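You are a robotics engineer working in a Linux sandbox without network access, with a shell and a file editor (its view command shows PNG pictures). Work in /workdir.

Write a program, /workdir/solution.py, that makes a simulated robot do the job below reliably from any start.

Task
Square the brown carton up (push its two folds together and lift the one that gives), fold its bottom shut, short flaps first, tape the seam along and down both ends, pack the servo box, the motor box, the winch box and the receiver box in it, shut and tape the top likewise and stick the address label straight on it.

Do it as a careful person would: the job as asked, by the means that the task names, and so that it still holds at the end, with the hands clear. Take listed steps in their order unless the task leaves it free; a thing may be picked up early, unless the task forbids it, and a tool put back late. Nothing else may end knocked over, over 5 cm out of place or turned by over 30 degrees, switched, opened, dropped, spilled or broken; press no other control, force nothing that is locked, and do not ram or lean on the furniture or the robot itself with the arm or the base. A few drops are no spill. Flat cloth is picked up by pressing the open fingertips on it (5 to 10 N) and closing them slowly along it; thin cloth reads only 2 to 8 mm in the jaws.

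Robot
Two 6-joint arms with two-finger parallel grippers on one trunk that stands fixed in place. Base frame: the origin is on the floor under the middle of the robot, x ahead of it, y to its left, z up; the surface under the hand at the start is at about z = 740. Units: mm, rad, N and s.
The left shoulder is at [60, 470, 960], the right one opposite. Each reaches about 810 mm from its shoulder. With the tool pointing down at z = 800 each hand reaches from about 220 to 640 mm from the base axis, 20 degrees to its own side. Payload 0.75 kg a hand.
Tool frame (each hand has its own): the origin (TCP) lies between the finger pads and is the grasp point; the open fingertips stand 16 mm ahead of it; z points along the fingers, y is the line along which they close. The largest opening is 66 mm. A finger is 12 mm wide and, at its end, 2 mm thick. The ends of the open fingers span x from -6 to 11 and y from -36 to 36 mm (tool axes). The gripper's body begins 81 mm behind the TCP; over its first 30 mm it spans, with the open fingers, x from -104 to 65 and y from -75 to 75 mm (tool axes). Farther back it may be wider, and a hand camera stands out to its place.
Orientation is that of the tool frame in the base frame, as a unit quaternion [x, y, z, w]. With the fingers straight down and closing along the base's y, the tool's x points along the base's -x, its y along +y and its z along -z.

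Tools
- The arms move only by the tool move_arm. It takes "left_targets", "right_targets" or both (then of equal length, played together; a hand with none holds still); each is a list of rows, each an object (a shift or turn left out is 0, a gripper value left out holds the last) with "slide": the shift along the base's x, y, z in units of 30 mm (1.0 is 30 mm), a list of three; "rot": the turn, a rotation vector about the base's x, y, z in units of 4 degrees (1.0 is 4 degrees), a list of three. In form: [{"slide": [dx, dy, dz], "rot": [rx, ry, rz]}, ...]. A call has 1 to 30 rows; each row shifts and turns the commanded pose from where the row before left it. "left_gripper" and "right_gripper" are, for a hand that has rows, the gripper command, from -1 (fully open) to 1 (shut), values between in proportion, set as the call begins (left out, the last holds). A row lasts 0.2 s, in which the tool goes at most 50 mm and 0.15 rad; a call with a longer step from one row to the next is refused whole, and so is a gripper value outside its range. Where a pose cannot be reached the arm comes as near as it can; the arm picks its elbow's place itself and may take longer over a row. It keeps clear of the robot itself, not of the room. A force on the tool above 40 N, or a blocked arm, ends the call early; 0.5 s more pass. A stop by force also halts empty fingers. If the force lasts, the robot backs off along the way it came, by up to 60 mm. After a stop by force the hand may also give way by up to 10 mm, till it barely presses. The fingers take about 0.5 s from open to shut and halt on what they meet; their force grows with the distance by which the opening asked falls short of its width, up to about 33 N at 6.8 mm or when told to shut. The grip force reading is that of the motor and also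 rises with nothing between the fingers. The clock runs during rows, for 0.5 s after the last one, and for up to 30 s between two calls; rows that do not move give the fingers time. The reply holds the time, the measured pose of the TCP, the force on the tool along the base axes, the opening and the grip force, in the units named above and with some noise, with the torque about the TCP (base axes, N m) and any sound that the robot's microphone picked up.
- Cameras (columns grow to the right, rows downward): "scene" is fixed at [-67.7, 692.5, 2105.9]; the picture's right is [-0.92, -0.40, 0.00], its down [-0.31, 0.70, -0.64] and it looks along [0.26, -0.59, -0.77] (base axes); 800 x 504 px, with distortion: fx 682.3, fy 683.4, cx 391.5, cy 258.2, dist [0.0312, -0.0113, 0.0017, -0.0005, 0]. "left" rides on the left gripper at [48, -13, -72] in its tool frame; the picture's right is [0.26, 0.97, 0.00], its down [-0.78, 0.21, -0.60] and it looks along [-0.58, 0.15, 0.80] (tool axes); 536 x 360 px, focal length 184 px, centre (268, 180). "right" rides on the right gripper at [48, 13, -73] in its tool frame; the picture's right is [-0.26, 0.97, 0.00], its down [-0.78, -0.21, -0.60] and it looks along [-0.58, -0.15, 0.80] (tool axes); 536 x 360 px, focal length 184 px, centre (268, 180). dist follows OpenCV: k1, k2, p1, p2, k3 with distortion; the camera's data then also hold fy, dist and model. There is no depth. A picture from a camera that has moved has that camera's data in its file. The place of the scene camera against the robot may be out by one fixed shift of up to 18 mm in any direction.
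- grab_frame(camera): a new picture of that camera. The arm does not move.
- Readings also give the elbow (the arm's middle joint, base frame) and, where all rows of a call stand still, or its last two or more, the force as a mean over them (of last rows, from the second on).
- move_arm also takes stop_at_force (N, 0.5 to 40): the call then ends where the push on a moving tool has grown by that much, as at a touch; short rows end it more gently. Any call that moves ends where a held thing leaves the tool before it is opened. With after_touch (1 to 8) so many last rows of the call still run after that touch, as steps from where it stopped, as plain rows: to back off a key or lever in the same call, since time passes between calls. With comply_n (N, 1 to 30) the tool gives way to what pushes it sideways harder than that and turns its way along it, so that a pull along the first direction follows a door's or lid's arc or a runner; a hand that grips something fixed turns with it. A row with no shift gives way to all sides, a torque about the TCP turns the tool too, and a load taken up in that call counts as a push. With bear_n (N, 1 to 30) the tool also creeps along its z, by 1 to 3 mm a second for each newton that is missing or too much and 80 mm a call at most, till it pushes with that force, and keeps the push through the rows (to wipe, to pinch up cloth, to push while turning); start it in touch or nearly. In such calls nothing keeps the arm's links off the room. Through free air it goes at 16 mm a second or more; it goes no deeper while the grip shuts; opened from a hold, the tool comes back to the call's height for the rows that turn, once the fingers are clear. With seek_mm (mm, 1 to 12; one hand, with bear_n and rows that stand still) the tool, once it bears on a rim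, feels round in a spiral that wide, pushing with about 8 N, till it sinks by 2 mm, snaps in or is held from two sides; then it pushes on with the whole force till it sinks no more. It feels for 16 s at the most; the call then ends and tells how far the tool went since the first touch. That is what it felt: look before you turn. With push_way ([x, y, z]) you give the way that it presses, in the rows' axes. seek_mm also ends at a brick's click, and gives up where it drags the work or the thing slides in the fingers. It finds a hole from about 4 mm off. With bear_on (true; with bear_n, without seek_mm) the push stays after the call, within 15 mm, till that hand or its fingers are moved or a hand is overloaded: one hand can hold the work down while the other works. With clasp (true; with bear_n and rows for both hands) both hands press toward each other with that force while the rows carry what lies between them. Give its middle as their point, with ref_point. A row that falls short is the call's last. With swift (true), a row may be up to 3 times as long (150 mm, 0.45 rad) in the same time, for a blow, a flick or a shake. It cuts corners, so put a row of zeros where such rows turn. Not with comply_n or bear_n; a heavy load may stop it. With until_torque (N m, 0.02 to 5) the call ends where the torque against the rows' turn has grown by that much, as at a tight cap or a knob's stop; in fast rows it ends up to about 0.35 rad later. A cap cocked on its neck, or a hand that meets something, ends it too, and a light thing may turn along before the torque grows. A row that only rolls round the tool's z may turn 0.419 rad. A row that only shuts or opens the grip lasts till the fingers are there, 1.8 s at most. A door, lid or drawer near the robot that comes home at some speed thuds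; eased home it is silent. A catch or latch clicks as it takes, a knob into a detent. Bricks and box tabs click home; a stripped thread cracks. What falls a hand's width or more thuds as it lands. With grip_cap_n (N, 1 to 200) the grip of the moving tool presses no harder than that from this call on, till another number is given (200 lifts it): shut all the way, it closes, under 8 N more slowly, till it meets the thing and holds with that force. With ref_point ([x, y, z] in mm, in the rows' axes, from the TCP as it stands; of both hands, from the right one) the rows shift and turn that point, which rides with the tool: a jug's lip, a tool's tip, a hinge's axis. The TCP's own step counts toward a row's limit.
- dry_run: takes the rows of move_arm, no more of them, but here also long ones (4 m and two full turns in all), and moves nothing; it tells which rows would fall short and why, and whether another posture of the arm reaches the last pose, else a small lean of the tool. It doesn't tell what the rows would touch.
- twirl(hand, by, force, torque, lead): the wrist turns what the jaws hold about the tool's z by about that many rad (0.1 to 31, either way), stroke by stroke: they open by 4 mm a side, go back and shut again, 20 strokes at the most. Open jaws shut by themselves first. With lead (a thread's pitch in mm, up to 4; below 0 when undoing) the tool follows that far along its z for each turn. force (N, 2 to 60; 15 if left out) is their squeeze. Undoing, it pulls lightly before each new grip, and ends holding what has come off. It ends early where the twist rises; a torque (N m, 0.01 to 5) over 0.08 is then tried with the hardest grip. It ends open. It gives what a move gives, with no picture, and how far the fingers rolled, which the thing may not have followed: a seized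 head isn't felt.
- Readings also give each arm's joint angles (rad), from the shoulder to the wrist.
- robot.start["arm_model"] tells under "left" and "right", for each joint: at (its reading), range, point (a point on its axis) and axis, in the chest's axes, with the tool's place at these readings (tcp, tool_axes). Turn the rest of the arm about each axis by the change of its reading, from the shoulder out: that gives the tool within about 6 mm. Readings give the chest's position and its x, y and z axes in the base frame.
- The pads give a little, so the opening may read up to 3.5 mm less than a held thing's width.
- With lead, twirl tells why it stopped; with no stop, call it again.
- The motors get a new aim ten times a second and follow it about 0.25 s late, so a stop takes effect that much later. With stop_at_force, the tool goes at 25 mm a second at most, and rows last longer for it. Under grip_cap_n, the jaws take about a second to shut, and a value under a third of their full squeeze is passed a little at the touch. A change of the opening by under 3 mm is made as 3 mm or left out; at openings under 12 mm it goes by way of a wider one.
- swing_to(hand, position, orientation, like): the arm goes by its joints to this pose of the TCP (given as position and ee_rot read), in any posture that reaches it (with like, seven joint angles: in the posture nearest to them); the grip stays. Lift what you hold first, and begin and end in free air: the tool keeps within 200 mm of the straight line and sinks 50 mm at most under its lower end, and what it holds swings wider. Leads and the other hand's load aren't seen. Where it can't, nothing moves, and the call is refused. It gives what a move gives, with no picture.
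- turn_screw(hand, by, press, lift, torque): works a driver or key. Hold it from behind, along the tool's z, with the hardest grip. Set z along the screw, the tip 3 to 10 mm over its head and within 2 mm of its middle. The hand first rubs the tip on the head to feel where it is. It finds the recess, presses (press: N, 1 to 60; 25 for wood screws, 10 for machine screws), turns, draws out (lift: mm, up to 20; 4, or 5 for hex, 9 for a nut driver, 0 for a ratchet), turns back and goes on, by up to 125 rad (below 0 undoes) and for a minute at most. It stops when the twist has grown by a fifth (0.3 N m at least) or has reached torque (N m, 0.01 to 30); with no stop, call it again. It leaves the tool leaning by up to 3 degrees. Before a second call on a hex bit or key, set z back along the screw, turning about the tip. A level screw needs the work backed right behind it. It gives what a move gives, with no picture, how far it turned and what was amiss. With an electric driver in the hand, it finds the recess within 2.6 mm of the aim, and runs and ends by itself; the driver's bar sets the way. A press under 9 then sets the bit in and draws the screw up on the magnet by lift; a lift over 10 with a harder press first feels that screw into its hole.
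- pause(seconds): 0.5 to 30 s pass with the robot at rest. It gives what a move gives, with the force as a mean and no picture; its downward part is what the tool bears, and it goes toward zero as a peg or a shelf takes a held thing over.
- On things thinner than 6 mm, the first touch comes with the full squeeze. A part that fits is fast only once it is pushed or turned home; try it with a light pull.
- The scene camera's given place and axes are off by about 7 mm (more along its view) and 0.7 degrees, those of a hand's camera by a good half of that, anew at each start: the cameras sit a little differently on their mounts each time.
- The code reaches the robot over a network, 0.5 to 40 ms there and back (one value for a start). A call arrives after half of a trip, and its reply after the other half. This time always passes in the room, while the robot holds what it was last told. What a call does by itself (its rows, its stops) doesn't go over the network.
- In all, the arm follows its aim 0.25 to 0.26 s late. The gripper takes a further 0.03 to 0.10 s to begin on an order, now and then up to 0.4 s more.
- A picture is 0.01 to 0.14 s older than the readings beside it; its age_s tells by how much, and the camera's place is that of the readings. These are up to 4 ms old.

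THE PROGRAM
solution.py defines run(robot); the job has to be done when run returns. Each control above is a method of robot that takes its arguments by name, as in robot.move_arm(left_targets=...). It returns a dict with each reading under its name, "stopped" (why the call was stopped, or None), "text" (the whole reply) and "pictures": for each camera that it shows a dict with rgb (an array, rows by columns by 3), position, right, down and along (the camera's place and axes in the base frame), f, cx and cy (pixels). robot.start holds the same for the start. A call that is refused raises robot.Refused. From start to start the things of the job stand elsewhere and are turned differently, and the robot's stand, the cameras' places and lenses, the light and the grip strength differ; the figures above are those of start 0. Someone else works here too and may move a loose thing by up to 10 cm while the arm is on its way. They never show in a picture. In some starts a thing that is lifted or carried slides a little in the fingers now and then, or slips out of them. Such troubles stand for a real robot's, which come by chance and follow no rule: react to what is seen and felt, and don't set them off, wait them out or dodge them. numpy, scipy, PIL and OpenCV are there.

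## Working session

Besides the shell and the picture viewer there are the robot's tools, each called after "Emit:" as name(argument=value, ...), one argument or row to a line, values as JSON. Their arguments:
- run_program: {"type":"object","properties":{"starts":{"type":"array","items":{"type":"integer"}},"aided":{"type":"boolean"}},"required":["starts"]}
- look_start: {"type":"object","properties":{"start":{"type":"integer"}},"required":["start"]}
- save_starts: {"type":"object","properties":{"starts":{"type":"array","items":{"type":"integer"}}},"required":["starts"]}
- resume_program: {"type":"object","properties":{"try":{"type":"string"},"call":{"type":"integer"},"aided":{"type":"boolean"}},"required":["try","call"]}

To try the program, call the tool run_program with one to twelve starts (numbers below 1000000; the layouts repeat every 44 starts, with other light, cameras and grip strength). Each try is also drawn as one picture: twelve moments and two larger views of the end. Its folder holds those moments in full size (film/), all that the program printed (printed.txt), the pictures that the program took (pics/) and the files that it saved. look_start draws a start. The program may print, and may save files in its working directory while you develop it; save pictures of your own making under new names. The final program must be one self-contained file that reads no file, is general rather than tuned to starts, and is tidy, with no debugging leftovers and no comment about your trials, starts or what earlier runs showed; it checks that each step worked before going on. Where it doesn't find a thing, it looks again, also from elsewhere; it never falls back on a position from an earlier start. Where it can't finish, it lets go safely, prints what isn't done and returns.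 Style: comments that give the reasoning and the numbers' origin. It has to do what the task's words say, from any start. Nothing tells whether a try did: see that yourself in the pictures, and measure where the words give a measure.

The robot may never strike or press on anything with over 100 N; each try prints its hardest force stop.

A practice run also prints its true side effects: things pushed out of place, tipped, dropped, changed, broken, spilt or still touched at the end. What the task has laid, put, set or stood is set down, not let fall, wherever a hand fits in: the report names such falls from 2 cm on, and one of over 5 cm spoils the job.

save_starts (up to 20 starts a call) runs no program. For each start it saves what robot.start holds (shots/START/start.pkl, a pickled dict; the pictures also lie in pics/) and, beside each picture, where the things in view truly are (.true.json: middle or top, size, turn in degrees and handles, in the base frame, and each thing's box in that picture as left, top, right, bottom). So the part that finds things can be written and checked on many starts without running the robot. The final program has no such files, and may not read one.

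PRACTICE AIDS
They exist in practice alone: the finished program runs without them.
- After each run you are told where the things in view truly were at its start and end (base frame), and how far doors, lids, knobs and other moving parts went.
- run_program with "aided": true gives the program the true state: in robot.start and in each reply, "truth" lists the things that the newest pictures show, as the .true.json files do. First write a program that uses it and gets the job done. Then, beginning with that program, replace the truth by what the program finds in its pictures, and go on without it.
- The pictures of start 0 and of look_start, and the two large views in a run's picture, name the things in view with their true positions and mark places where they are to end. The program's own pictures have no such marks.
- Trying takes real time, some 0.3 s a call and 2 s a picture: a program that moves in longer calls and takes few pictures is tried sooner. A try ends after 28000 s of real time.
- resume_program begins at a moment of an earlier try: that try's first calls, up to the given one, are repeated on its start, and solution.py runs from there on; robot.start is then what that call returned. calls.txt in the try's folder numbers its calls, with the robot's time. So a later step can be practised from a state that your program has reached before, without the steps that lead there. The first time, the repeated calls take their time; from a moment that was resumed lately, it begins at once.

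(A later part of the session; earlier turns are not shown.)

```bash
cd /workdir; cat src/p3_room.py src/p4_plan.py
```

```text
# ---------------------------------------------------------------- what is in the way

class Block:
    """A box: pose of its middle and its half sizes."""

    def __init__(self, pose, size):
        self.pose, self.half = pose, np.asarray(size, float) / 2


def span(pose, low, high):
    """The block between two corners given in `pose`."""
    low, high = np.asarray(low, float), np.asarray(high, float)
    return Block(pose @ Pose((low + high) / 2), np.abs(high - low))


class Blocks:
    """Many blocks, asked at once."""

    def __init__(self, blocks):
        self.R = np.array([b.pose.R for b in blocks])
        self.p = np.array([b.pose.p @ b.pose.R for b in blocks])[:, None]
        self.half = np.array([b.half for b in blocks])[:, None]

    def clearance(self, balls):
        d = np.abs(balls[:, :3] @ self.R - self.p) - self.half
        return (np.sqrt((np.maximum(d, 0) ** 2).sum(-1)) + np.minimum(d.max(-1), 0) - balls[:, 3]).min()


def apart(a, b):
    return (np.linalg.norm(a[:, None, :3] - b[None, :, :3], axis=2) - a[:, None, 3] - b[None, :, 3]).min()


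# ---------------------------------------------------------------- the carton

# Sizes between the creases, measured on the pictures. The carton's frame has its origin in the
# middle of the front wall's outer face; x runs from the bottom to the top, y along the wall to the
# left, z toward the back wall. Lying flat or squared up, its axes are about the robot's.
LONG, WIDE, HIGH, FLAP, CARD = 240.0, 170.0, 101.0, 85.0, 4.0
WALLS = ('front', 'left', 'back', 'right')


class Carton:
    """Its pose, the angle between front and left wall, and how far each flap is folded in."""

    def __init__(self, pose, shear=np.pi / 2, folds=None):
        self.pose, self.shear, self.folds = pose, shear, dict(folds or {})

    @staticmethod
    def standing(place, yaw, up, shear=np.pi / 2, folds=None):
        """On the table with the end `up` uppermost; at yaw 0 its left wall is on the left."""
        way = 1 if up == 'bottom' else -1
        foot = HIGH / 2 + (FLAP if up == 'bottom' else CARD)
        R = rz(yaw) @ ry(way * np.pi / 2)
        return Carton(placed(Carton(Pose(), shear).middle + X * way * foot, R, vec(*place[:2], TABLE)), shear, folds)

    @property
    def middle(self):
        return self.pose([0, -WIDE / 2 * np.cos(self.shear), WIDE / 2 * np.sin(self.shear) + CARD / 2])

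    @property
    def yaw(self):
        return np.arctan2(-self.pose.R[0, 1], self.pose.R[1, 1])

    @property
    def up(self):
        """The end that is uppermost, or None while it lies."""
        return None if abs(self.pose.R[2, 0]) < 0.7 else 'top' if self.pose.R[2, 0] > 0 else 'bottom'

    def swing_to(self, yaw):
        """The least turn to a yaw; the carton looks the same from the front and from behind."""
        return (yaw - self.yaw + np.pi / 2) % np.pi - np.pi / 2

    def near(self, place, yaw, mm, degrees):
        return np.linalg.norm(self.middle[:2] - place) < mm and abs(self.swing_to(yaw)) < degrees * RAD

    def moved(self, motion):
        return Carton(motion @ self.pose, self.shear, self.folds)

    def sheared(self, shear):
        """Lying, it keeps its lower wall; standing, its middle."""
        other = Carton(self.pose, shear, self.folds)
        return other.moved(Pose(self.middle - other.middle)) if self.up else other

    @property
    def rim(self):
        """The middle of a standing carton's upper rim; x runs along the seam, away from the left arm."""
        along = self.pose.R[:, 1] * np.sign(self.pose.R[:, 1] @ vec(0.6, -0.8, 0))
        return Pose(self.middle + Z * HIGH / 2, frame(Z, x=along))

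    def folded(self, folds):
        return Carton(self.pose, self.shear, {**self.folds, **folds})

    def plates(self):
        """Walls and flaps as name: (pose, length, height).

        A plate's y runs along its crease from the pose's origin, x away from it, z into the carton.
        """
        up = vec(0, -np.cos(self.shear), np.sin(self.shear)) * WIDE
        corners = [vec(0, -LONG / 2, CARD / 2), vec(0, LONG / 2, CARD / 2)]
        corners += [corners[1] + up, corners[0] + up]
        plates = {}
        for k, wall in enumerate(WALLS):
            a, b = corners[k], corners[(k + 1) % 4]
            length, short = (WIDE, True) if k % 2 else (LONG, False)
            along = (b - a) / length
            middle = self.pose @ Pose((a + b) / 2, np.column_stack([X, along, vec(0, -along[2], along[1])]))
            plates[wall] = middle @ Pose((-HIGH / 2, 0, 0)), length, HIGH
            for end, R in (('top', np.eye(3)), ('bottom', rz(np.pi))):
                crease = Pose(R[:, 0] * (HIGH / 2 - CARD * short), R @ ry(-self.folds.get((wall, end), 0.0)))
                plates[wall, end] = middle @ crease, length - 5, FLAP
        return plates

    def plate(self, name):
        return self.plates()[name][0]

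    @property
    def upper_flaps(self):
        """In the order of folding: the short ones on the left and right, then the long ones at the rim's +y and -y."""
        inward, R = {wall: self.plate(wall).R[:, 2] for wall in WALLS}, self.rim.R
        return [(max(WALLS, key=lambda wall: inward[wall] @ way), self.up) for way in (R[:, 0], -R[:, 0], -R[:, 1], R[:, 1])]

    @property
    def loose_flaps(self):
        """The upper flaps that no other one lies on."""
        flaps = self.upper_flaps if self.up else []
        return flaps[2:] if any(self.fold(flap) > 28 for flap in flaps[2:]) else flaps

    def fold(self, flap):
        """In degrees."""
        return self.folds.get(flap, 0) / RAD

    def blocks(self, without=()):
        return [span(pose, (0, -length / 2, -CARD / 2), (height, length / 2, CARD / 2))
                for name, (pose, length, height) in self.plates().items() if name not in without]

# ---------------------------------------------------------------- finding a way

def between(poses, step=25.0):
    """The poses with more of them put in between."""
    out = [poses[0]]
    for a, b in zip(poses, poses[1:]):
        d, angle = a.gap(b)
        n = int(np.ceil(max(1, d / step, angle * 200 / step)))
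        out += [a.toward(b, (i + 1) / n) for i in range(n)]
    return out


class Space:
    """How clear an arm's postures are of the things, the table and the other arm."""

    def __init__(self, body, arm, blocks):
        self.arm, self.other = arm, body.other(arm).balls()
        self.blocks = Blocks(list(blocks) + [span(Pose(), (-400, -1200, 600), (1400, 1200, TABLE))]
                             + [span(Pose(), (-400, -700, 600), (175, 700, 820))]
                             + [span(a.shoulder, (-100, -75, -250), (60, 75, -70)) for a in body.arms])

    def room(self, q):
        balls = self.arm.balls(q)
        return min(self.blocks.clearance(balls), apart(balls, self.other) - 10)

    def free(self, a, b, need):
        """Whether the straight way in the joints keeps the clearance that `need` asks for."""
        n = int(np.abs(b - a) @ REACH / 18) + 2
        steps = (a + t * (b - a) for t in np.random.default_rng(0).permutation(np.linspace(0, 1, n)))
        return all(self.room(q) >= need(q) for q in steps)

    def way(self, a, b, margin):
        """Postures from a to b. Near ends that are tight themselves the margin is eased."""
        ends = [(q, self.room(q) - 1.5) for q in (a, b)]

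        def need(q):
            return min([margin] + [r + 0.08 * max(0, np.abs(q - e) @ REACH - 30) for e, r in ends])

        rng = np.random.default_rng(1)
        trees = [[(a, None)], [(b, None)]]
        path = [a, b] if self.free(a, b, need) else None
        for k in range(2500):
            if path:
                break
            mine, theirs = trees[k % 2], trees[1 - k % 2]
            aim = mine[rng.integers(len(mine))][0] + rng.normal(size=6) * rng.choice([25, 60, 130]) / REACH
            if k % 3 == 0:
                here = self.arm.forward(mine[-1][0])
                aim = self.arm.follow(here.shifted(Z * rng.uniform(20, 120) - here.R[:, 2] * rng.uniform(0, 60)), mine[-1][0])
            near = min(mine, key=lambda node: np.abs(node[0] - aim) @ REACH)
            if joint_room(aim) < 0.1 or aim[4] * np.sign(a[4]) < 0.25 or not self.free(near[0], aim, need):
                continue
            mine.append((aim, near))
            meet = min(theirs, key=lambda node: np.abs(node[0] - aim) @ REACH)
            if self.free(aim, meet[0], need):
                halves = [[], []]
                for half, node in zip(halves, (mine[-1], meet)):
                    while node:
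                        half.append(node[0])
                        node = node[1]
                path = (halves[0][::-1] + halves[1])[::1 if k % 2 == 0 else -1]
        if not path:
            raise Trouble('the %s arm finds no free way' % self.arm.hand)
        short = [0]
        while short[-1] < len(path) - 1:
            i = short[-1]
            short.append(next(j for j in range(len(path) - 1, i, -1)
                              if j == i + 1 or self.free(path[i], path[j], need)))
        return [path[i] for i in short]

    def gate(self, a, b, margin):
        """A posture between a and b with room to swing the wrist through straight."""
        level = a[4] / (a[4] - b[4])
        for lift in (0, 0.25, 0.5):
            for t in sorted(np.linspace(0, 1, 7), key=lambda t: abs(t - level)):
                ends = [a + t * (b - a) - vec(0, lift, 0, 0, 0, 0) for _ in range(2)]
                ends[0][4], ends[1][4] = 0.35 * np.sign(a[4]), 0.35 * np.sign(b[4])
                if joint_room(ends[0]) > 0.1 and self.free(*ends, lambda q: margin + 10):
                    return ends[0]
        raise Trouble('the %s arm has no room to turn its wrist over' % self.arm.hand)


# About how far the hand's parts go, in mm, for a radian of each joint.
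REACH = vec(550, 550, 450, 180, 250, 110)


def swing(body, arm, way, step=35.0):
    """Moves the arm through these postures, straight in its joints."""
    track = []
    for a, b in zip(way, way[1:]):
        poses = [arm.forward(a + t * (b - a)) for t in np.linspace(0, 1, 9)]
        d, angle = np.max([p.gap(n) for p, n in zip(poses, poses[1:])], axis=0) * 8
        n = int(np.ceil(max(1, d / step, angle * 280 / step, np.abs(b - a).max() * 250 / step)))
        track += [a + (b - a) * (i + 1) / n for i in range(n)]
    if body.play({arm: track + track[-1:]}):
        raise Trouble('the %s arm met something on its way' % arm.hand)


def retreat(body, arm, *shifts, step=18.0):
    """Takes the fingertips away by these steps. Where the wrist would come straight or to a stop, it is kept stiff."""
    way = [arm.joints]
    for shift in shifts:
        n = int(np.linalg.norm(shift) / 20) + 1
        for _ in range(n):
            before = way[-1]
            aim = arm.forward(before).shifted(shift / n)
            q = arm.follow(aim, before)
            if (q[4] * np.sign(before[4]) < min(0.3, abs(before[4])) or joint_room(q) < min(0.08, joint_room(before))
                    or arm.slack(aim) < 8):
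                q = before.copy()
                for _ in range(5):
                    J = arm.jacobian(q)[:3]
                    q[:3] += np.linalg.solve(J @ J.T + 900 * np.eye(3), J @ (aim(TIP) - arm.forward(q)(TIP)))
            way.append(q)
    swing(body, arm, way, step + 3)


def travel(body, arm, goal, blocks, margin=22.0, within=None, step=35.0):
    """Takes the arm round the things to a posture, or to a pose in the nearest posture."""
    if isinstance(goal, Pose):
        choice = arm.postures(goal)
        if not choice:
            raise Trouble('the %s arm cannot reach its place' % arm.hand)
        goal = min(choice, key=lambda q: np.abs(q - arm.joints) @ REACH)
    space = Space(body, arm, blocks)
    if arm.joints[4] * goal[4] < 0:
        swing(body, arm, space.way(arm.joints, space.gate(arm.joints, goal, margin), margin), step)
        body.turn_wrist_over(arm)
    swing(body, arm, space.way(arm.joints, goal, margin), step)
    if within:
        end = arm.forward(goal)
        if max(np.multiply(arm.pose.gap(end), (1, 150))) > within:
            body.go(arm, end, within=within)


Plan = namedtuple('Plan', 'arm path posture room')


def choose(body, arm, options, blocks, work=(), beyond=(), enough=15.0, step=30.0):
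    """The best of several lists of poses, with the posture to begin it in and its clearance.

    `blocks` must be kept clear of all along; `work` is what the fingers are meant to touch, so only
    the rest of the hand must keep clear of it, and only in the first two poses. Poses `beyond`
    the path's end need only be within reach.
    """
    space = Space(body, arm, blocks)
    work = Blocks(work) if work else None
    best = None
    for poses in options:
        for q in arm.postures(poses[0]):
            dense = between(poses, step)
            track = arm.traced(q, dense)
            if not track or not arm.traced(track[-1], between([poses[-1], *beyond], step)):
                continue
            # Soft joints track badly at full stretch, next to a stop and with a straight wrist.
            score = -np.abs(q - arm.joints) @ REACH / 700
            score -= max(0, 35 - min(arm.slack(p) for p in poses)) / 4
            score -= max(0, 0.3 - min(joint_room(t) for t in track)) * 25
            score -= max(0, 0.4 - min(abs(t[4]) for t in track)) * 50
            room = enough
            for k, t in enumerate(track):
                if best and score + room < best[0]:
                    break
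                balls = arm.balls(t)
                body_balls = balls[balls[:, 3] > 6]
                room = min(room, space.blocks.clearance(body_balls), apart(balls, space.other) - 5)
                if work and k <= len(between(poses[:2], step)) - 1:
                    room = min(room, work.clearance(balls[balls[:, 3] > 11.5]))
            if not best or score + room > best[0]:
                best = score + room, Plan(arm, poses, q, room)
    if not best:
        raise Trouble('the %s arm has no posture for its next step' % arm.hand)
    return best[1]


def possible(plan, cases):
    """What `plan` gives for those cases that it can deal with."""
    found = []
    for case in cases:
        try:
            found.append(plan(case))
        except Trouble as trouble:
            last = trouble
    if not found:
        raise last
    return found
```

```bash
cd /workdir; cat src/p6_things.py src/p7_know.py
```

```text
# ---------------------------------------------------------------- the things' shapes

def drum(middle, radius, low, high, paint):
    ring = [(middle[0] + radius * np.cos(a), middle[1] + radius * np.sin(a)) for a in np.arange(20) * np.pi / 10]
    return Solid([(x, y, z) for x, y in ring for z in (low, high)], paint)


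def centred(size, paint):
    return cuboid(-np.array(size) / 2, np.array(size) / 2, paint)


def finger(side, width):
    """The front 46 mm of a finger, a wedge with a knife edge, as its pictures show it."""
    corners = [(x, 0, 16) for x in (-2.4, 8)] + [(x, y, -30) for x in (-18, 16.7) for y in (4.2, 21.9)]
    return (np.array(corners) + Y * width / 2) * (1, side, 1)


# Sizes as measured on pictures. The goods, in the order of the task, lie with their long side along y.
GOODS = {'servo box': 'blue', 'motor box': 'red', 'winch box': 'green', 'receiver box': 'yellow'}
SIZES = {'servo box': (48, 66, 32), 'motor box': (44, 68, 40), 'winch box': (46, 64, 36), 'receiver box': (44, 60, 24),
         'board': (190, 200, 9), 'label': (114, 76, 0.5)}
SHAPES = {name: [centred(SIZES[name], paint)] for name, paint in {**GOODS, 'board': 'wood', 'label': 'white'}.items()}
# The feeder, in the frame of the label that lies on it.
SHAPES['feeder'] = SHAPES['label'] + [cuboid((-33, -60, -75), (85, 60, -1), 'dark')]
# The tape gun lying on its side: origin in its middle, x toward the roller, z up.
SHAPES['tape gun'] = [drum((38.5, 8.2), 55, -24, 23.6, 'orange'), drum((38.5, 8.2), 36.5, -24.5, 24.1, 'red'),
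                      cuboid((-154, -28.8, -14), (-22, -8.6, 14), 'red')]
ON_TABLE = vec(1, 1, 0, 0, 0, 0.5)      # a spread for what can only slide and turn


class HeldThing(Thing):
    """Between the jaws a thing can slide along them and swivel, but hardly move across."""

    def __init__(self, solids, tool, guess, spread):
        super().__init__(solids, guess, spread * vec(1, 0.15, 1, 0.2, 1.5, 0.3))
        self.tool = tool

    @property
    def pose(self):
        return self.tool @ nudge(self.x) @ self.guess


class CartonThing(Thing):
    """The carton with its shear and its flaps' angles as further unknowns."""

    FLAPS = list(product(WALLS, ('top', 'bottom')))
    PLATES = [cuboid((0, -length / 2, -CARD / 2), (height, length / 2, CARD / 2), 'card')
              for _, length, height in Carton(Pose()).plates().values()]

    def __init__(self, carton, spread=(0,) * 6, shear=0, flaps=None):
        super().__init__(self.PLATES, Pose(carton.middle), [*spread, shear] + [(flaps or {}).get(f, 0) for f in self.FLAPS])
        self.first = Carton(self.guess.inv() @ carton.pose, carton.shear, carton.folds)

    @property
    def carton(self):
        first = self.first
        folds = {flap: first.folds.get(flap, 0) + x * RAD for flap, x in zip(self.FLAPS, self.x[7:])}
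        return Carton(self.pose @ first.pose, first.shear + self.x[6] * RAD, folds)

    def poses(self):
        return [pose for pose, _, _ in self.carton.plates().values()]


# ---------------------------------------------------------------- the cameras

def nominal_mount(hand):
    s = SIDE[hand]
    return Pose((48.3, -12.75 * s, -72.6), frame((-0.577, 0.153 * s, 0.802), x=(0.256 * s, 0.967, 0)))


def table_grey(pictures):
    """The table's colour in a camera: of all that is neither dark nor glaring, it is the bluest wide patch."""
    rgb = np.concatenate([cv2.blur(p['rgb'], (5, 5))[::4, ::4].reshape(-1, 3) for p in pictures]).astype(float) + 1
    light = rgb.mean(1)
    rgb = rgb[(light > 0.5 * np.percentile(light, 80)) & (rgb.max(1) < 240)]
    blueness = rgb[:, 2] / rgb[:, 0]
    low, high = np.percentile(blueness, (80, 95))
    return np.median(rgb[(blueness >= low) & (blueness <= high)], axis=0)


class Eyes:
    """The three cameras, with the errors of their places, of their lenses and of the joints' readings."""

    def __init__(self, body):
        self.body = body
        self.grey = {}
        self.slack = 0      # by how many mm the scene camera may yield to the hands' cameras
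        self.joints = {hand: Unknown([1.6] * 6 + [3.5, 3.5, 2, 0.25, 0.25, 0]) for hand in SIDE}      # see Arm.correct
        # Shift and turn of each camera, and per cent of its focal length.
        self.errors = {name: Unknown([3] * 3 + [0.3] * 3 + [1.5]) for name in SIDE}
        self.errors['scene'] = Unknown([12] * 3 + [0.6] * 3 + [1])

    def error(self, name):
        x = self.errors[name].x
        return nudge(x) @ Pose(R=np.diag([1 + x[6] / 100] * 2 + [1]))

    def shoot(self, name):
        """A picture, with the arms as they stood."""
        return name, self.body.robot.grab_frame(camera=name)['pictures'][name], [arm.bare() for arm in self.body.arms]

    def view(self, name, picture, arms):
        if name == 'scene':
            given = Pose(picture['position'], np.column_stack([picture[k] for k in ('right', 'down', 'along')]))
            stray = Unknown([self.slack] * 3 + [0] * 3)
            view = View(picture, self.grey[name], lambda: given @ nudge(stray.x) @ self.error(name), [stray, self.errors[name]])
        else:
            own, errors, mount = next(arm for arm in arms if arm.hand == name), self.joints[name], nominal_mount(name)
            stray = Unknown([0.8] * 3 + [0.13] * 3)      # what play and sag leave over
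            view = View(picture, self.grey[name], lambda: own.correct(errors.x).pose @ nudge(stray.x) @ mount @ self.error(name),
                        [stray, errors, self.errors[name]])
        for arm in arms:
            balls = arm.correct(self.joints[arm.hand].x).balls()
            own_hand = len(hand_balls(0)) * (arm.hand == name)
            view.hide_balls(balls[own_hand:])
            for side in (1, -1) if own_hand else ():
                root = [(x, side * (arm.width / 2 + y), z) for x, y, z in
                        ((19, 42, -42), (-26, 6, -62), (-26, 45, -62), (15, 6, -66), (19, 45, -62))]
                view.blank(view.clear, arm.pose(np.vstack([finger(side, arm.width), root])), view.camera(), 4)
        return view

    def own_fingers(self, hand, pictures):
        """A view and a thing that tie a camera to its open fingers, which alone stay dark in all its pictures.

        They are put high up, out of the way of all else.
        """
        aloft = Pose((0, 5000 * SIDE[hand], 5000))
        fingers = Thing([Solid(finger(side, OPEN), 'dark') for side in (1, -1)], aloft)
        for solid in fingers.solids:
            solid.edges = solid.edges[solid.edges[..., 2].max(1) > 0]
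        picture = dict(pictures[0], rgb=np.percentile([p['rgb'] for p in pictures], 75, axis=0))
        return View(picture, self.grey[hand], lambda: aloft @ nominal_mount(hand) @ self.error(hand), [self.errors[hand]]), fingers


# Postures that look at the table from many sides, picked so that together they tell each joint's error.
SURVEY = {'left': [(0.2, 0.8, 1.0, 1.1, 1.5, 2.3), (0.5, 0.7, 1.1, 0.6, 1.6, 0.4), (1.5, 0.6, 1.2, -0.7, 1.1, 1.6),
                   (1.3, 0.2, 2.1, -1.3, 0.7, -1.2), (0.7, 0.0, 2.2, 1.6, 0.6, 0.3), (0.3, 0.5, 1.4, 0.6, 1.2, -2.0)],
          'right': [(0.0, -0.1, 2.4, 1.1, 1.1, 0.3), (1.6, -0.3, 2.7, -1.2, 1.1, 0.3), (1.2, 0.8, 0.9, -0.7, 1.6, -0.6),
                    (1.5, 0.9, 1.0, -1.0, 1.9, -2.0), (0.3, 0.7, 1.0, 0.3, 1.7, -2.5), (0.3, 0.6, 1.2, 0.1, 1.6, -1.5),
                    (0.5, 0.3, 1.8, -0.6, 1.7, 0.2), (-0.2, -0.5, 2.7, 0.9, 0.7, -2.0)]}
PARKED = {'left': vec(-0.5, -0.5, 2.1, 0, 1.2, 0), 'right': vec(-0.2, -0.5, 2.1, 0, 1.2, 0)}
# Before anything is found: the height of the things on the table, the leaflet behind them and the wall on the right.
UNSEEN_ROOM = [span(Pose(), (150, -900, 600), (1000, 900, 830)), span(Pose(), (-400, -1200, 400), (1200, -680, 2000)),
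               span(Pose((610, 0, TABLE), ry(25 * RAD)), (0, -600, 0), (300, 200, 320))]


def survey(body, eyes):
    shots = []
    body.hands({arm: OPEN for arm in body.arms})
    for arm in body.arms:
        travel(body, arm, PARKED[arm.hand], UNSEEN_ROOM, margin=45, step=45)
    for arm in body.arms:
        shots.append(eyes.shoot('scene'))
        for q in SURVEY[arm.hand]:
            travel(body, arm, vec(*q), UNSEEN_ROOM, margin=45, step=45)
            shots.append(eyes.shoot(arm.hand))
        shots.append(eyes.shoot('scene'))
        travel(body, arm, PARKED[arm.hand], UNSEEN_ROOM, margin=45, step=45)
    return shots + [eyes.shoot('right')]


def calibrate(eyes, shots):
    """Finds the things in the survey's pictures, and with them the errors of the joints and cameras."""
    pictures = {name: [picture for camera, picture, _ in shots if camera == name] for name in eyes.errors}
    eyes.grey = {name: table_grey(pictures[name]) for name in pictures}
    near, fingers = map(list, zip(*[eyes.own_fingers(hand, pictures[hand]) for hand in SIDE]))
    fit(near, fingers, fingers, (12, 6, 3, 1.5))
    views = [eyes.view(*shot) for shot in shots]
    # The flat carton is wide enough to be found while the cameras are still centimetres off.
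    carton = CartonThing(Carton(Pose((430, -150, TABLE)), 3 * RAD), 25 * ON_TABLE, shear=1)
    things = search(views, [], carton, patch(160, 200, 20), np.arange(-24, 25, 8) * RAD)[:1]
    fit(views + near, things + fingers, things + fingers, (20, 14, 8, 4))
    views = [eyes.view(*shot) for shot in shots]
    fixed, names = [view.frozen() for view in views], ['carton']

    def add(name, place, shifts, turns):
        candidates = search(fixed, things, Thing(SHAPES[name], Pose(place), 15 * ON_TABLE), shifts, np.array(turns) * RAD)
        things.append(likeliest(fixed, things, candidates[:5], (6, 3), 0.75)[1])
        names.append(name)
        return things[-1].pose.p

    board = add('board', (390, 130, TABLE + 4.5), patch(160, 220, 14), range(-30, 31, 10))
    for name in GOODS:
        add(name, board + Z * (4.5 + SIZES[name][2] / 2), patch(120, 120, 8), range(-75, 91, 15))
    add('feeder', vec(board[0] + 185, board[1] - 20, TABLE + 75), patch(80, 120, 10), range(-30, 31, 10))
    add('tape gun', vec(500, -550, TABLE + 29), patch(220, 200, 14), range(-50, 61, 10))
    matches = fit(views + near, things + fingers, things + fingers, (5, 3, 2, 1.2))
    if matches[0].part < 0.8:
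        raise Trouble('the flat carton does not show clearly enough to set the cameras by')
    for unknown in (*eyes.joints.values(), *eyes.errors.values()):
        unknown.spread[:] = 0
    eyes.slack = 2
    return dict(zip(names, things)), dict(zip(names, matches))

# ---------------------------------------------------------------- keeping track of the things

class Moved(Trouble):
    """A thing is not where the step was planned for."""


GUN_BLOCKS = ([((-154, -30, -29), (-15, -4, 18), Pose()), ((60, -63, -29), (154, -10, 29), Pose())]
              + [((-53, -22, -29), (53, 22, 25), Pose((40, 7.5, 0), rz(k * np.pi / 4))) for k in range(4)])


class Job:
    """The robot and what is known about the things."""

    def __init__(self, robot):
        self.body = Body(robot)
        self.left, self.right = self.body.arms
        self.eyes = Eyes(self.body)
        self.carton = None
        self.last_seen = None      # the carton as the pictures last showed it
        self.places = {}           # name: pose, of what lies about
        self.packed = {}           # name: pose in the carton's frame
        self.held = {}             # name: arm and pose in its tool frame
        self.home = {}             # name: pose at the start
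        self.origin = {}           # name: pose to put it back to
        self.taped = set()         # the carton's ends
        self.leeway = 3            # by how many mm the hand's balls, which are on the large side, may overlap a thing

    # ---- what is where

    def pose(self, name):
        if name == 'carton':
            return Pose(self.carton.middle, self.carton.pose.R)
        if name in self.held:
            return self.held[name][0].pose @ self.held[name][1]
        return self.carton.pose @ self.packed[name] if name in self.packed else self.places[name]

    def block(self, name):
        return Block(self.pose(name), SIZES[name])

    def set_walls(self):
        """The leaflet leans back from behind the feeder, and a wall stands beyond the gun."""
        x, y, _ = self.places['feeder'].p
        self.leaflet = span(Pose((x + 95, y, TABLE), ry(25 * RAD)), (0, -540, 0), (300, -70, 320))
        self.wall = span(Pose((0, y - 870, TABLE)), (-400, -300, -300), (1200, 0, 1200))

    def room(self, without=()):
        """Everything that lies about, but for the carton."""
        feeder = self.places['feeder']
        blocks = [span(feeder, (-36, -61, -75), (88, 61, 2)), span(feeder, (-58, -39, -2), (0, 39, 2)), self.leaflet, self.wall]
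        if 'tape gun' in self.places:
            blocks += [span(self.places['tape gun'] @ part, low, high) for low, high, part in GUN_BLOCKS]
        return blocks + [self.block(name) for name in self.places if name in SIZES and name not in without]

    def everything(self):
        return self.room() + self.carton.blocks()

    def things(self, without=None):
        found = [Thing(SHAPES[name], self.pose(name)) for name in (*self.places, *self.packed, *self.held) if name != without]
        return found + [CartonThing(self.carton)] * (without != 'carton')

    # ---- looking

    def begin(self):
        things, matches = calibrate(self.eyes, survey(self.body, self.eyes))
        for arm in self.body.arms:
            arm.goal = arm.correct(self.eyes.joints[arm.hand].x).pose
        self.carton = self.last_seen = things.pop('carton').carton
        self.places = {name: thing.pose for name, thing in things.items()}
        self.set_walls()
        for name in things:
            if matches[name].score < 0.6:
                self.find(name, self.body.arms)
        self.home = dict(self.places)

    def glance(self, name):
        """Views from the scene camera, and from those hands that have the thing before their cameras."""
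        names, middle = ['scene'], self.pose(name).p
        for arm in self.body.arms:
            local = (arm.pose @ nominal_mount(arm.hand)).local(middle)
            if local[2] + (130 if name == 'carton' else 50) > 0.7 * np.linalg.norm(local[:2]):
                names.append(arm.hand)
        return [self.eyes.view(*self.eyes.shoot(camera)) for camera in names]

    def look(self, arm, point, bearings, tilts=(15, 35), distances=(300, 360), gaze=19):
        """Takes an empty hand to where its camera sees a point along one of these directions; gives that view.

        The point then lies `gaze` degrees from the tool's axis; from 27 on the fingers are in the way.
        """
        mount, options = nominal_mount(arm.hand), []
        upright = ry(gaze * RAD)
        for R, distance in product(leans(bearings, tilts, (0, 90, 180, 270)), distances):
            options.append([placed(mount.p, R @ upright, point - R[:, 2] * distance)] * 2)
        plan = self.plan(arm, options, self.everything(), [], enough=30)
        if plan.room < 15:
            raise Trouble('the %s hand has no room to look from there' % arm.hand)
        travel(self.body, arm, plan.posture, self.everything(), step=45)
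        self.body.hands({arm: OPEN})
        return self.eyes.view(*self.eyes.shoot(arm.hand))

    def guess(self, name, spread, state=None):
        """A thing as it is thought to be, or in another state, free to move as far as it can."""
        if name in self.held:
            arm, pose = self.held[name]
            return HeldThing(SHAPES[name], arm.pose, state or pose, spread)
        if name != 'carton':
            return Thing(SHAPES[name], state or self.pose(name), spread * ON_TABLE)
        carton = state or self.carton
        loose = {flap: 1.5 for flap in CartonThing.FLAPS if carton.shear > 20 * RAD and flap[1] not in self.taped}
        return CartonThing(carton, spread * ON_TABLE, 1 if self.taped else 6, {**loose, **dict.fromkeys(carton.loose_flaps, 7)})

    def accept(self, name, thing):
        if name == 'carton':
            self.carton = self.last_seen = thing.carton
        elif name in self.held:
            arm, before = self.held[name]
            self.held[name] = arm, arm.pose.inv() @ thing.pose
            arm.load[:, :3] = self.held[name][1](before.local(arm.load[:, :3]))
        elif name in self.packed:
            self.packed[name] = self.carton.pose.inv() @ thing.pose
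        else:
            self.places[name] = thing.pose

    def track(self, name, views, spread=8, thorough=False):
        """Fits a thing near where it is thought to be, and takes that in unless the views speak against it."""
        others = self.things(name)
        match, thing = likeliest(views, others, [self.guess(name, spread)])

        def consider(states):
            nonlocal match, thing
            rival = likeliest(views, others, [self.guess(name, spread, state) for state in states], (5, 2, 1.2), 1)
            if rival[0].support > match.support + 12:
                match, thing = rival

        # Edges draw the fit only from near by, so a thing's other shapes and swivels are tried one by one.
        if name in self.held and match.part < 0.85:
            consider([Pose(R=ry(a * RAD)) @ self.held[name][1] for a in (-45, -30, -15, 15, 30, 45)])
        if name == 'carton' and match.part < 0.88 and not self.taped:
            consider([thing.carton.sheared(shear) for shear in thing.carton.shear + vec(-20, -10, -5, 5, 10) * RAD if shear > 0])
        for flap in thing.carton.upper_flaps[::-1] if name == 'carton' and thorough and self.carton.up else ():
            if flap in thing.carton.loose_flaps:
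                consider([thing.carton.folded({flap: a * RAD}) for a in (-25, 0, 25, 55, 90) if abs(a - thing.carton.fold(flap)) > 18])
        if match.part > 0.6:
            self.accept(name, thing)
        return match

    def states(self, name):
        """The ways in which a thing may have come to rest."""
        if name == 'carton':
            cartons = [self.carton] + [self.last_seen] * (self.last_seen is not self.carton)
            if not self.taped:
                cartons += [c.sheared(shear * RAD) for c in cartons for shear in ((42, 54, 66, 78, 90) if c.up else (3, 14, 28, 42, 56, 70))]
            return [self.guess(name, 15, c) for c in cartons]
        pose = self.pose(name)
        if name not in GOODS:
            return [self.guess(name, 15)]
        levels = [TABLE, TABLE + SIZES['board'][2]]
        return [self.guess(name, 15)] + [self.guess(name, 15, Pose((*pose.p[:2], z + np.abs(R[2]) @ SIZES[name] / 2), R))
                                         for R in (np.eye(3), ry(np.pi / 2), rx(np.pi / 2)) for z in levels]

    def hunt(self, name, views, far):
        """Searches the views for a thing in each of its states, up to `far` from where it was."""
        others, views = self.things(name), [view.frozen() for view in views]
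        step, turns = (9, range(-75, 91, 15)) if name in GOODS else (12, range(-40, 41, 10) if far < 200 else range(-180, 180, 12))
        candidates = (thing for state in self.states(name)
                      for thing in search(views, others, state, patch(far, far, step), np.array(turns) * RAD)[:3])
        match, thing = likeliest(views, others, candidates, enough=0.85 if name == 'carton' else 0.7)
        if match.part > 0.6 and match.shown > 20:
            self.accept(name, thing)
        return match

    def find(self, name, free, spread=8):
        """Makes sure of where a thing is; if need be the `free` arms go and look from other sides."""
        views = self.glance(name)
        sides = [(arm, -arm.side * bearing) for bearing in (60, 0, 120) for arm in free]
        while True:
            match = self.track(name, views, spread, True)
            # It is sought as far as someone may have moved it; in the last looks, as far as it may have fallen.
            far = 130 if len(sides) > 1 else 240
            if name not in self.held and match.part < 0.75 and self.hunt(name, views, far).support > match.support:
                match = self.track(name, views, spread, True)
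            if match.sure or not sides:
                break
            arm, bearing = sides.pop(0)
            try:
                views.append(self.look(arm, self.pose(name).p, (bearing - 30, bearing, bearing + 30)))
            except Trouble:
                pass
        if match.score < 0.5:
            raise Trouble('the %s is not to be seen' % name)
        self.review(views, name)

    def review(self, views, seen):
        """Others work here too: searches for whatever else ought to show in these views and does not."""
        names, things = list(self.places), self.things()
        for name, match in zip(names, fit([view.frozen() for view in views], things, things[:len(names)], [2])):
            if name != seen and match.shown > 40 and match.part < 0.25:
                self.hunt(name, views, 130)

    def confirm(self, name, *plans):
        """Looks once more from the beginning of the plans, and gives their paths, shifted with the thing."""
        before, match = self.pose(name), self.track(name, self.glance(name), 5)
        if match.refuted:
            self.find(name, [plan.arm for plan in plans])
            raise Moved
        if max(np.divide(before.gap(self.pose(name)), (8, 6 * RAD))) > 1:
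            raise Moved
        return [[self.pose(name) @ before.inv() @ pose for pose in plan.path] for plan in plans]

    # ---- moving among them

    def plan(self, arm, options, keep=None, work=None, **more):
        """The best of these paths; see `choose`. The carton is the work unless told otherwise."""
        return choose(self.body, arm, options, self.room() if keep is None else keep,
                      self.carton.blocks() if work is None else work, **more)

    def enter(self, plan):
        """Takes the arm to the beginning of a planned path."""
        if plan.room < -self.leeway:
            raise Trouble('the %s hand has no room for its next step' % plan.arm.hand)
        travel(self.body, plan.arm, plan.posture, self.everything(), margin=15, within=2)
        return plan

    def reach(self, arm, *options, **more):
        return self.enter(self.plan(arm, *options, **more))

    def bear(self, arm, force):
        """Leaves the hand pressing down."""
        self.body.play({arm: [arm.goal] * 12}, press=[arm], bear_n=force, push_way=[0, 0, -1], bear_on=True)

    def touch(self, arm):
        """Lets the fingertips down till they rest, and gives the hand's pose there."""
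        self.body.push(arm, [arm.goal] * 8, bear_n=4, push_way=[0, 0, -1])
        arm.goal = arm.pose
        return arm.pose

    def take(self, name, arm, balls, pose):
        """Notes that a thing is in the jaws, at a pose in the tool frame; `balls` lie round it in its own frame."""
        del self.places[name]
        self.held[name], arm.load = (arm, pose), np.column_stack([pose(balls[:, :3]), balls[:, 3]])

    def leave(self, name, pose=None):
        self.places[name] = pose or self.pose(name)
        self.held.pop(name)[0].load = None


def patient(step):
    """Begins a step anew when its thing turns out to have moved while the arm was on its way."""
    def again(*args):
        for _ in range(4):
            try:
                return step(*args)
            except Moved:
                pass
        raise Trouble('the work does not stay where it is seen')
    return again
```

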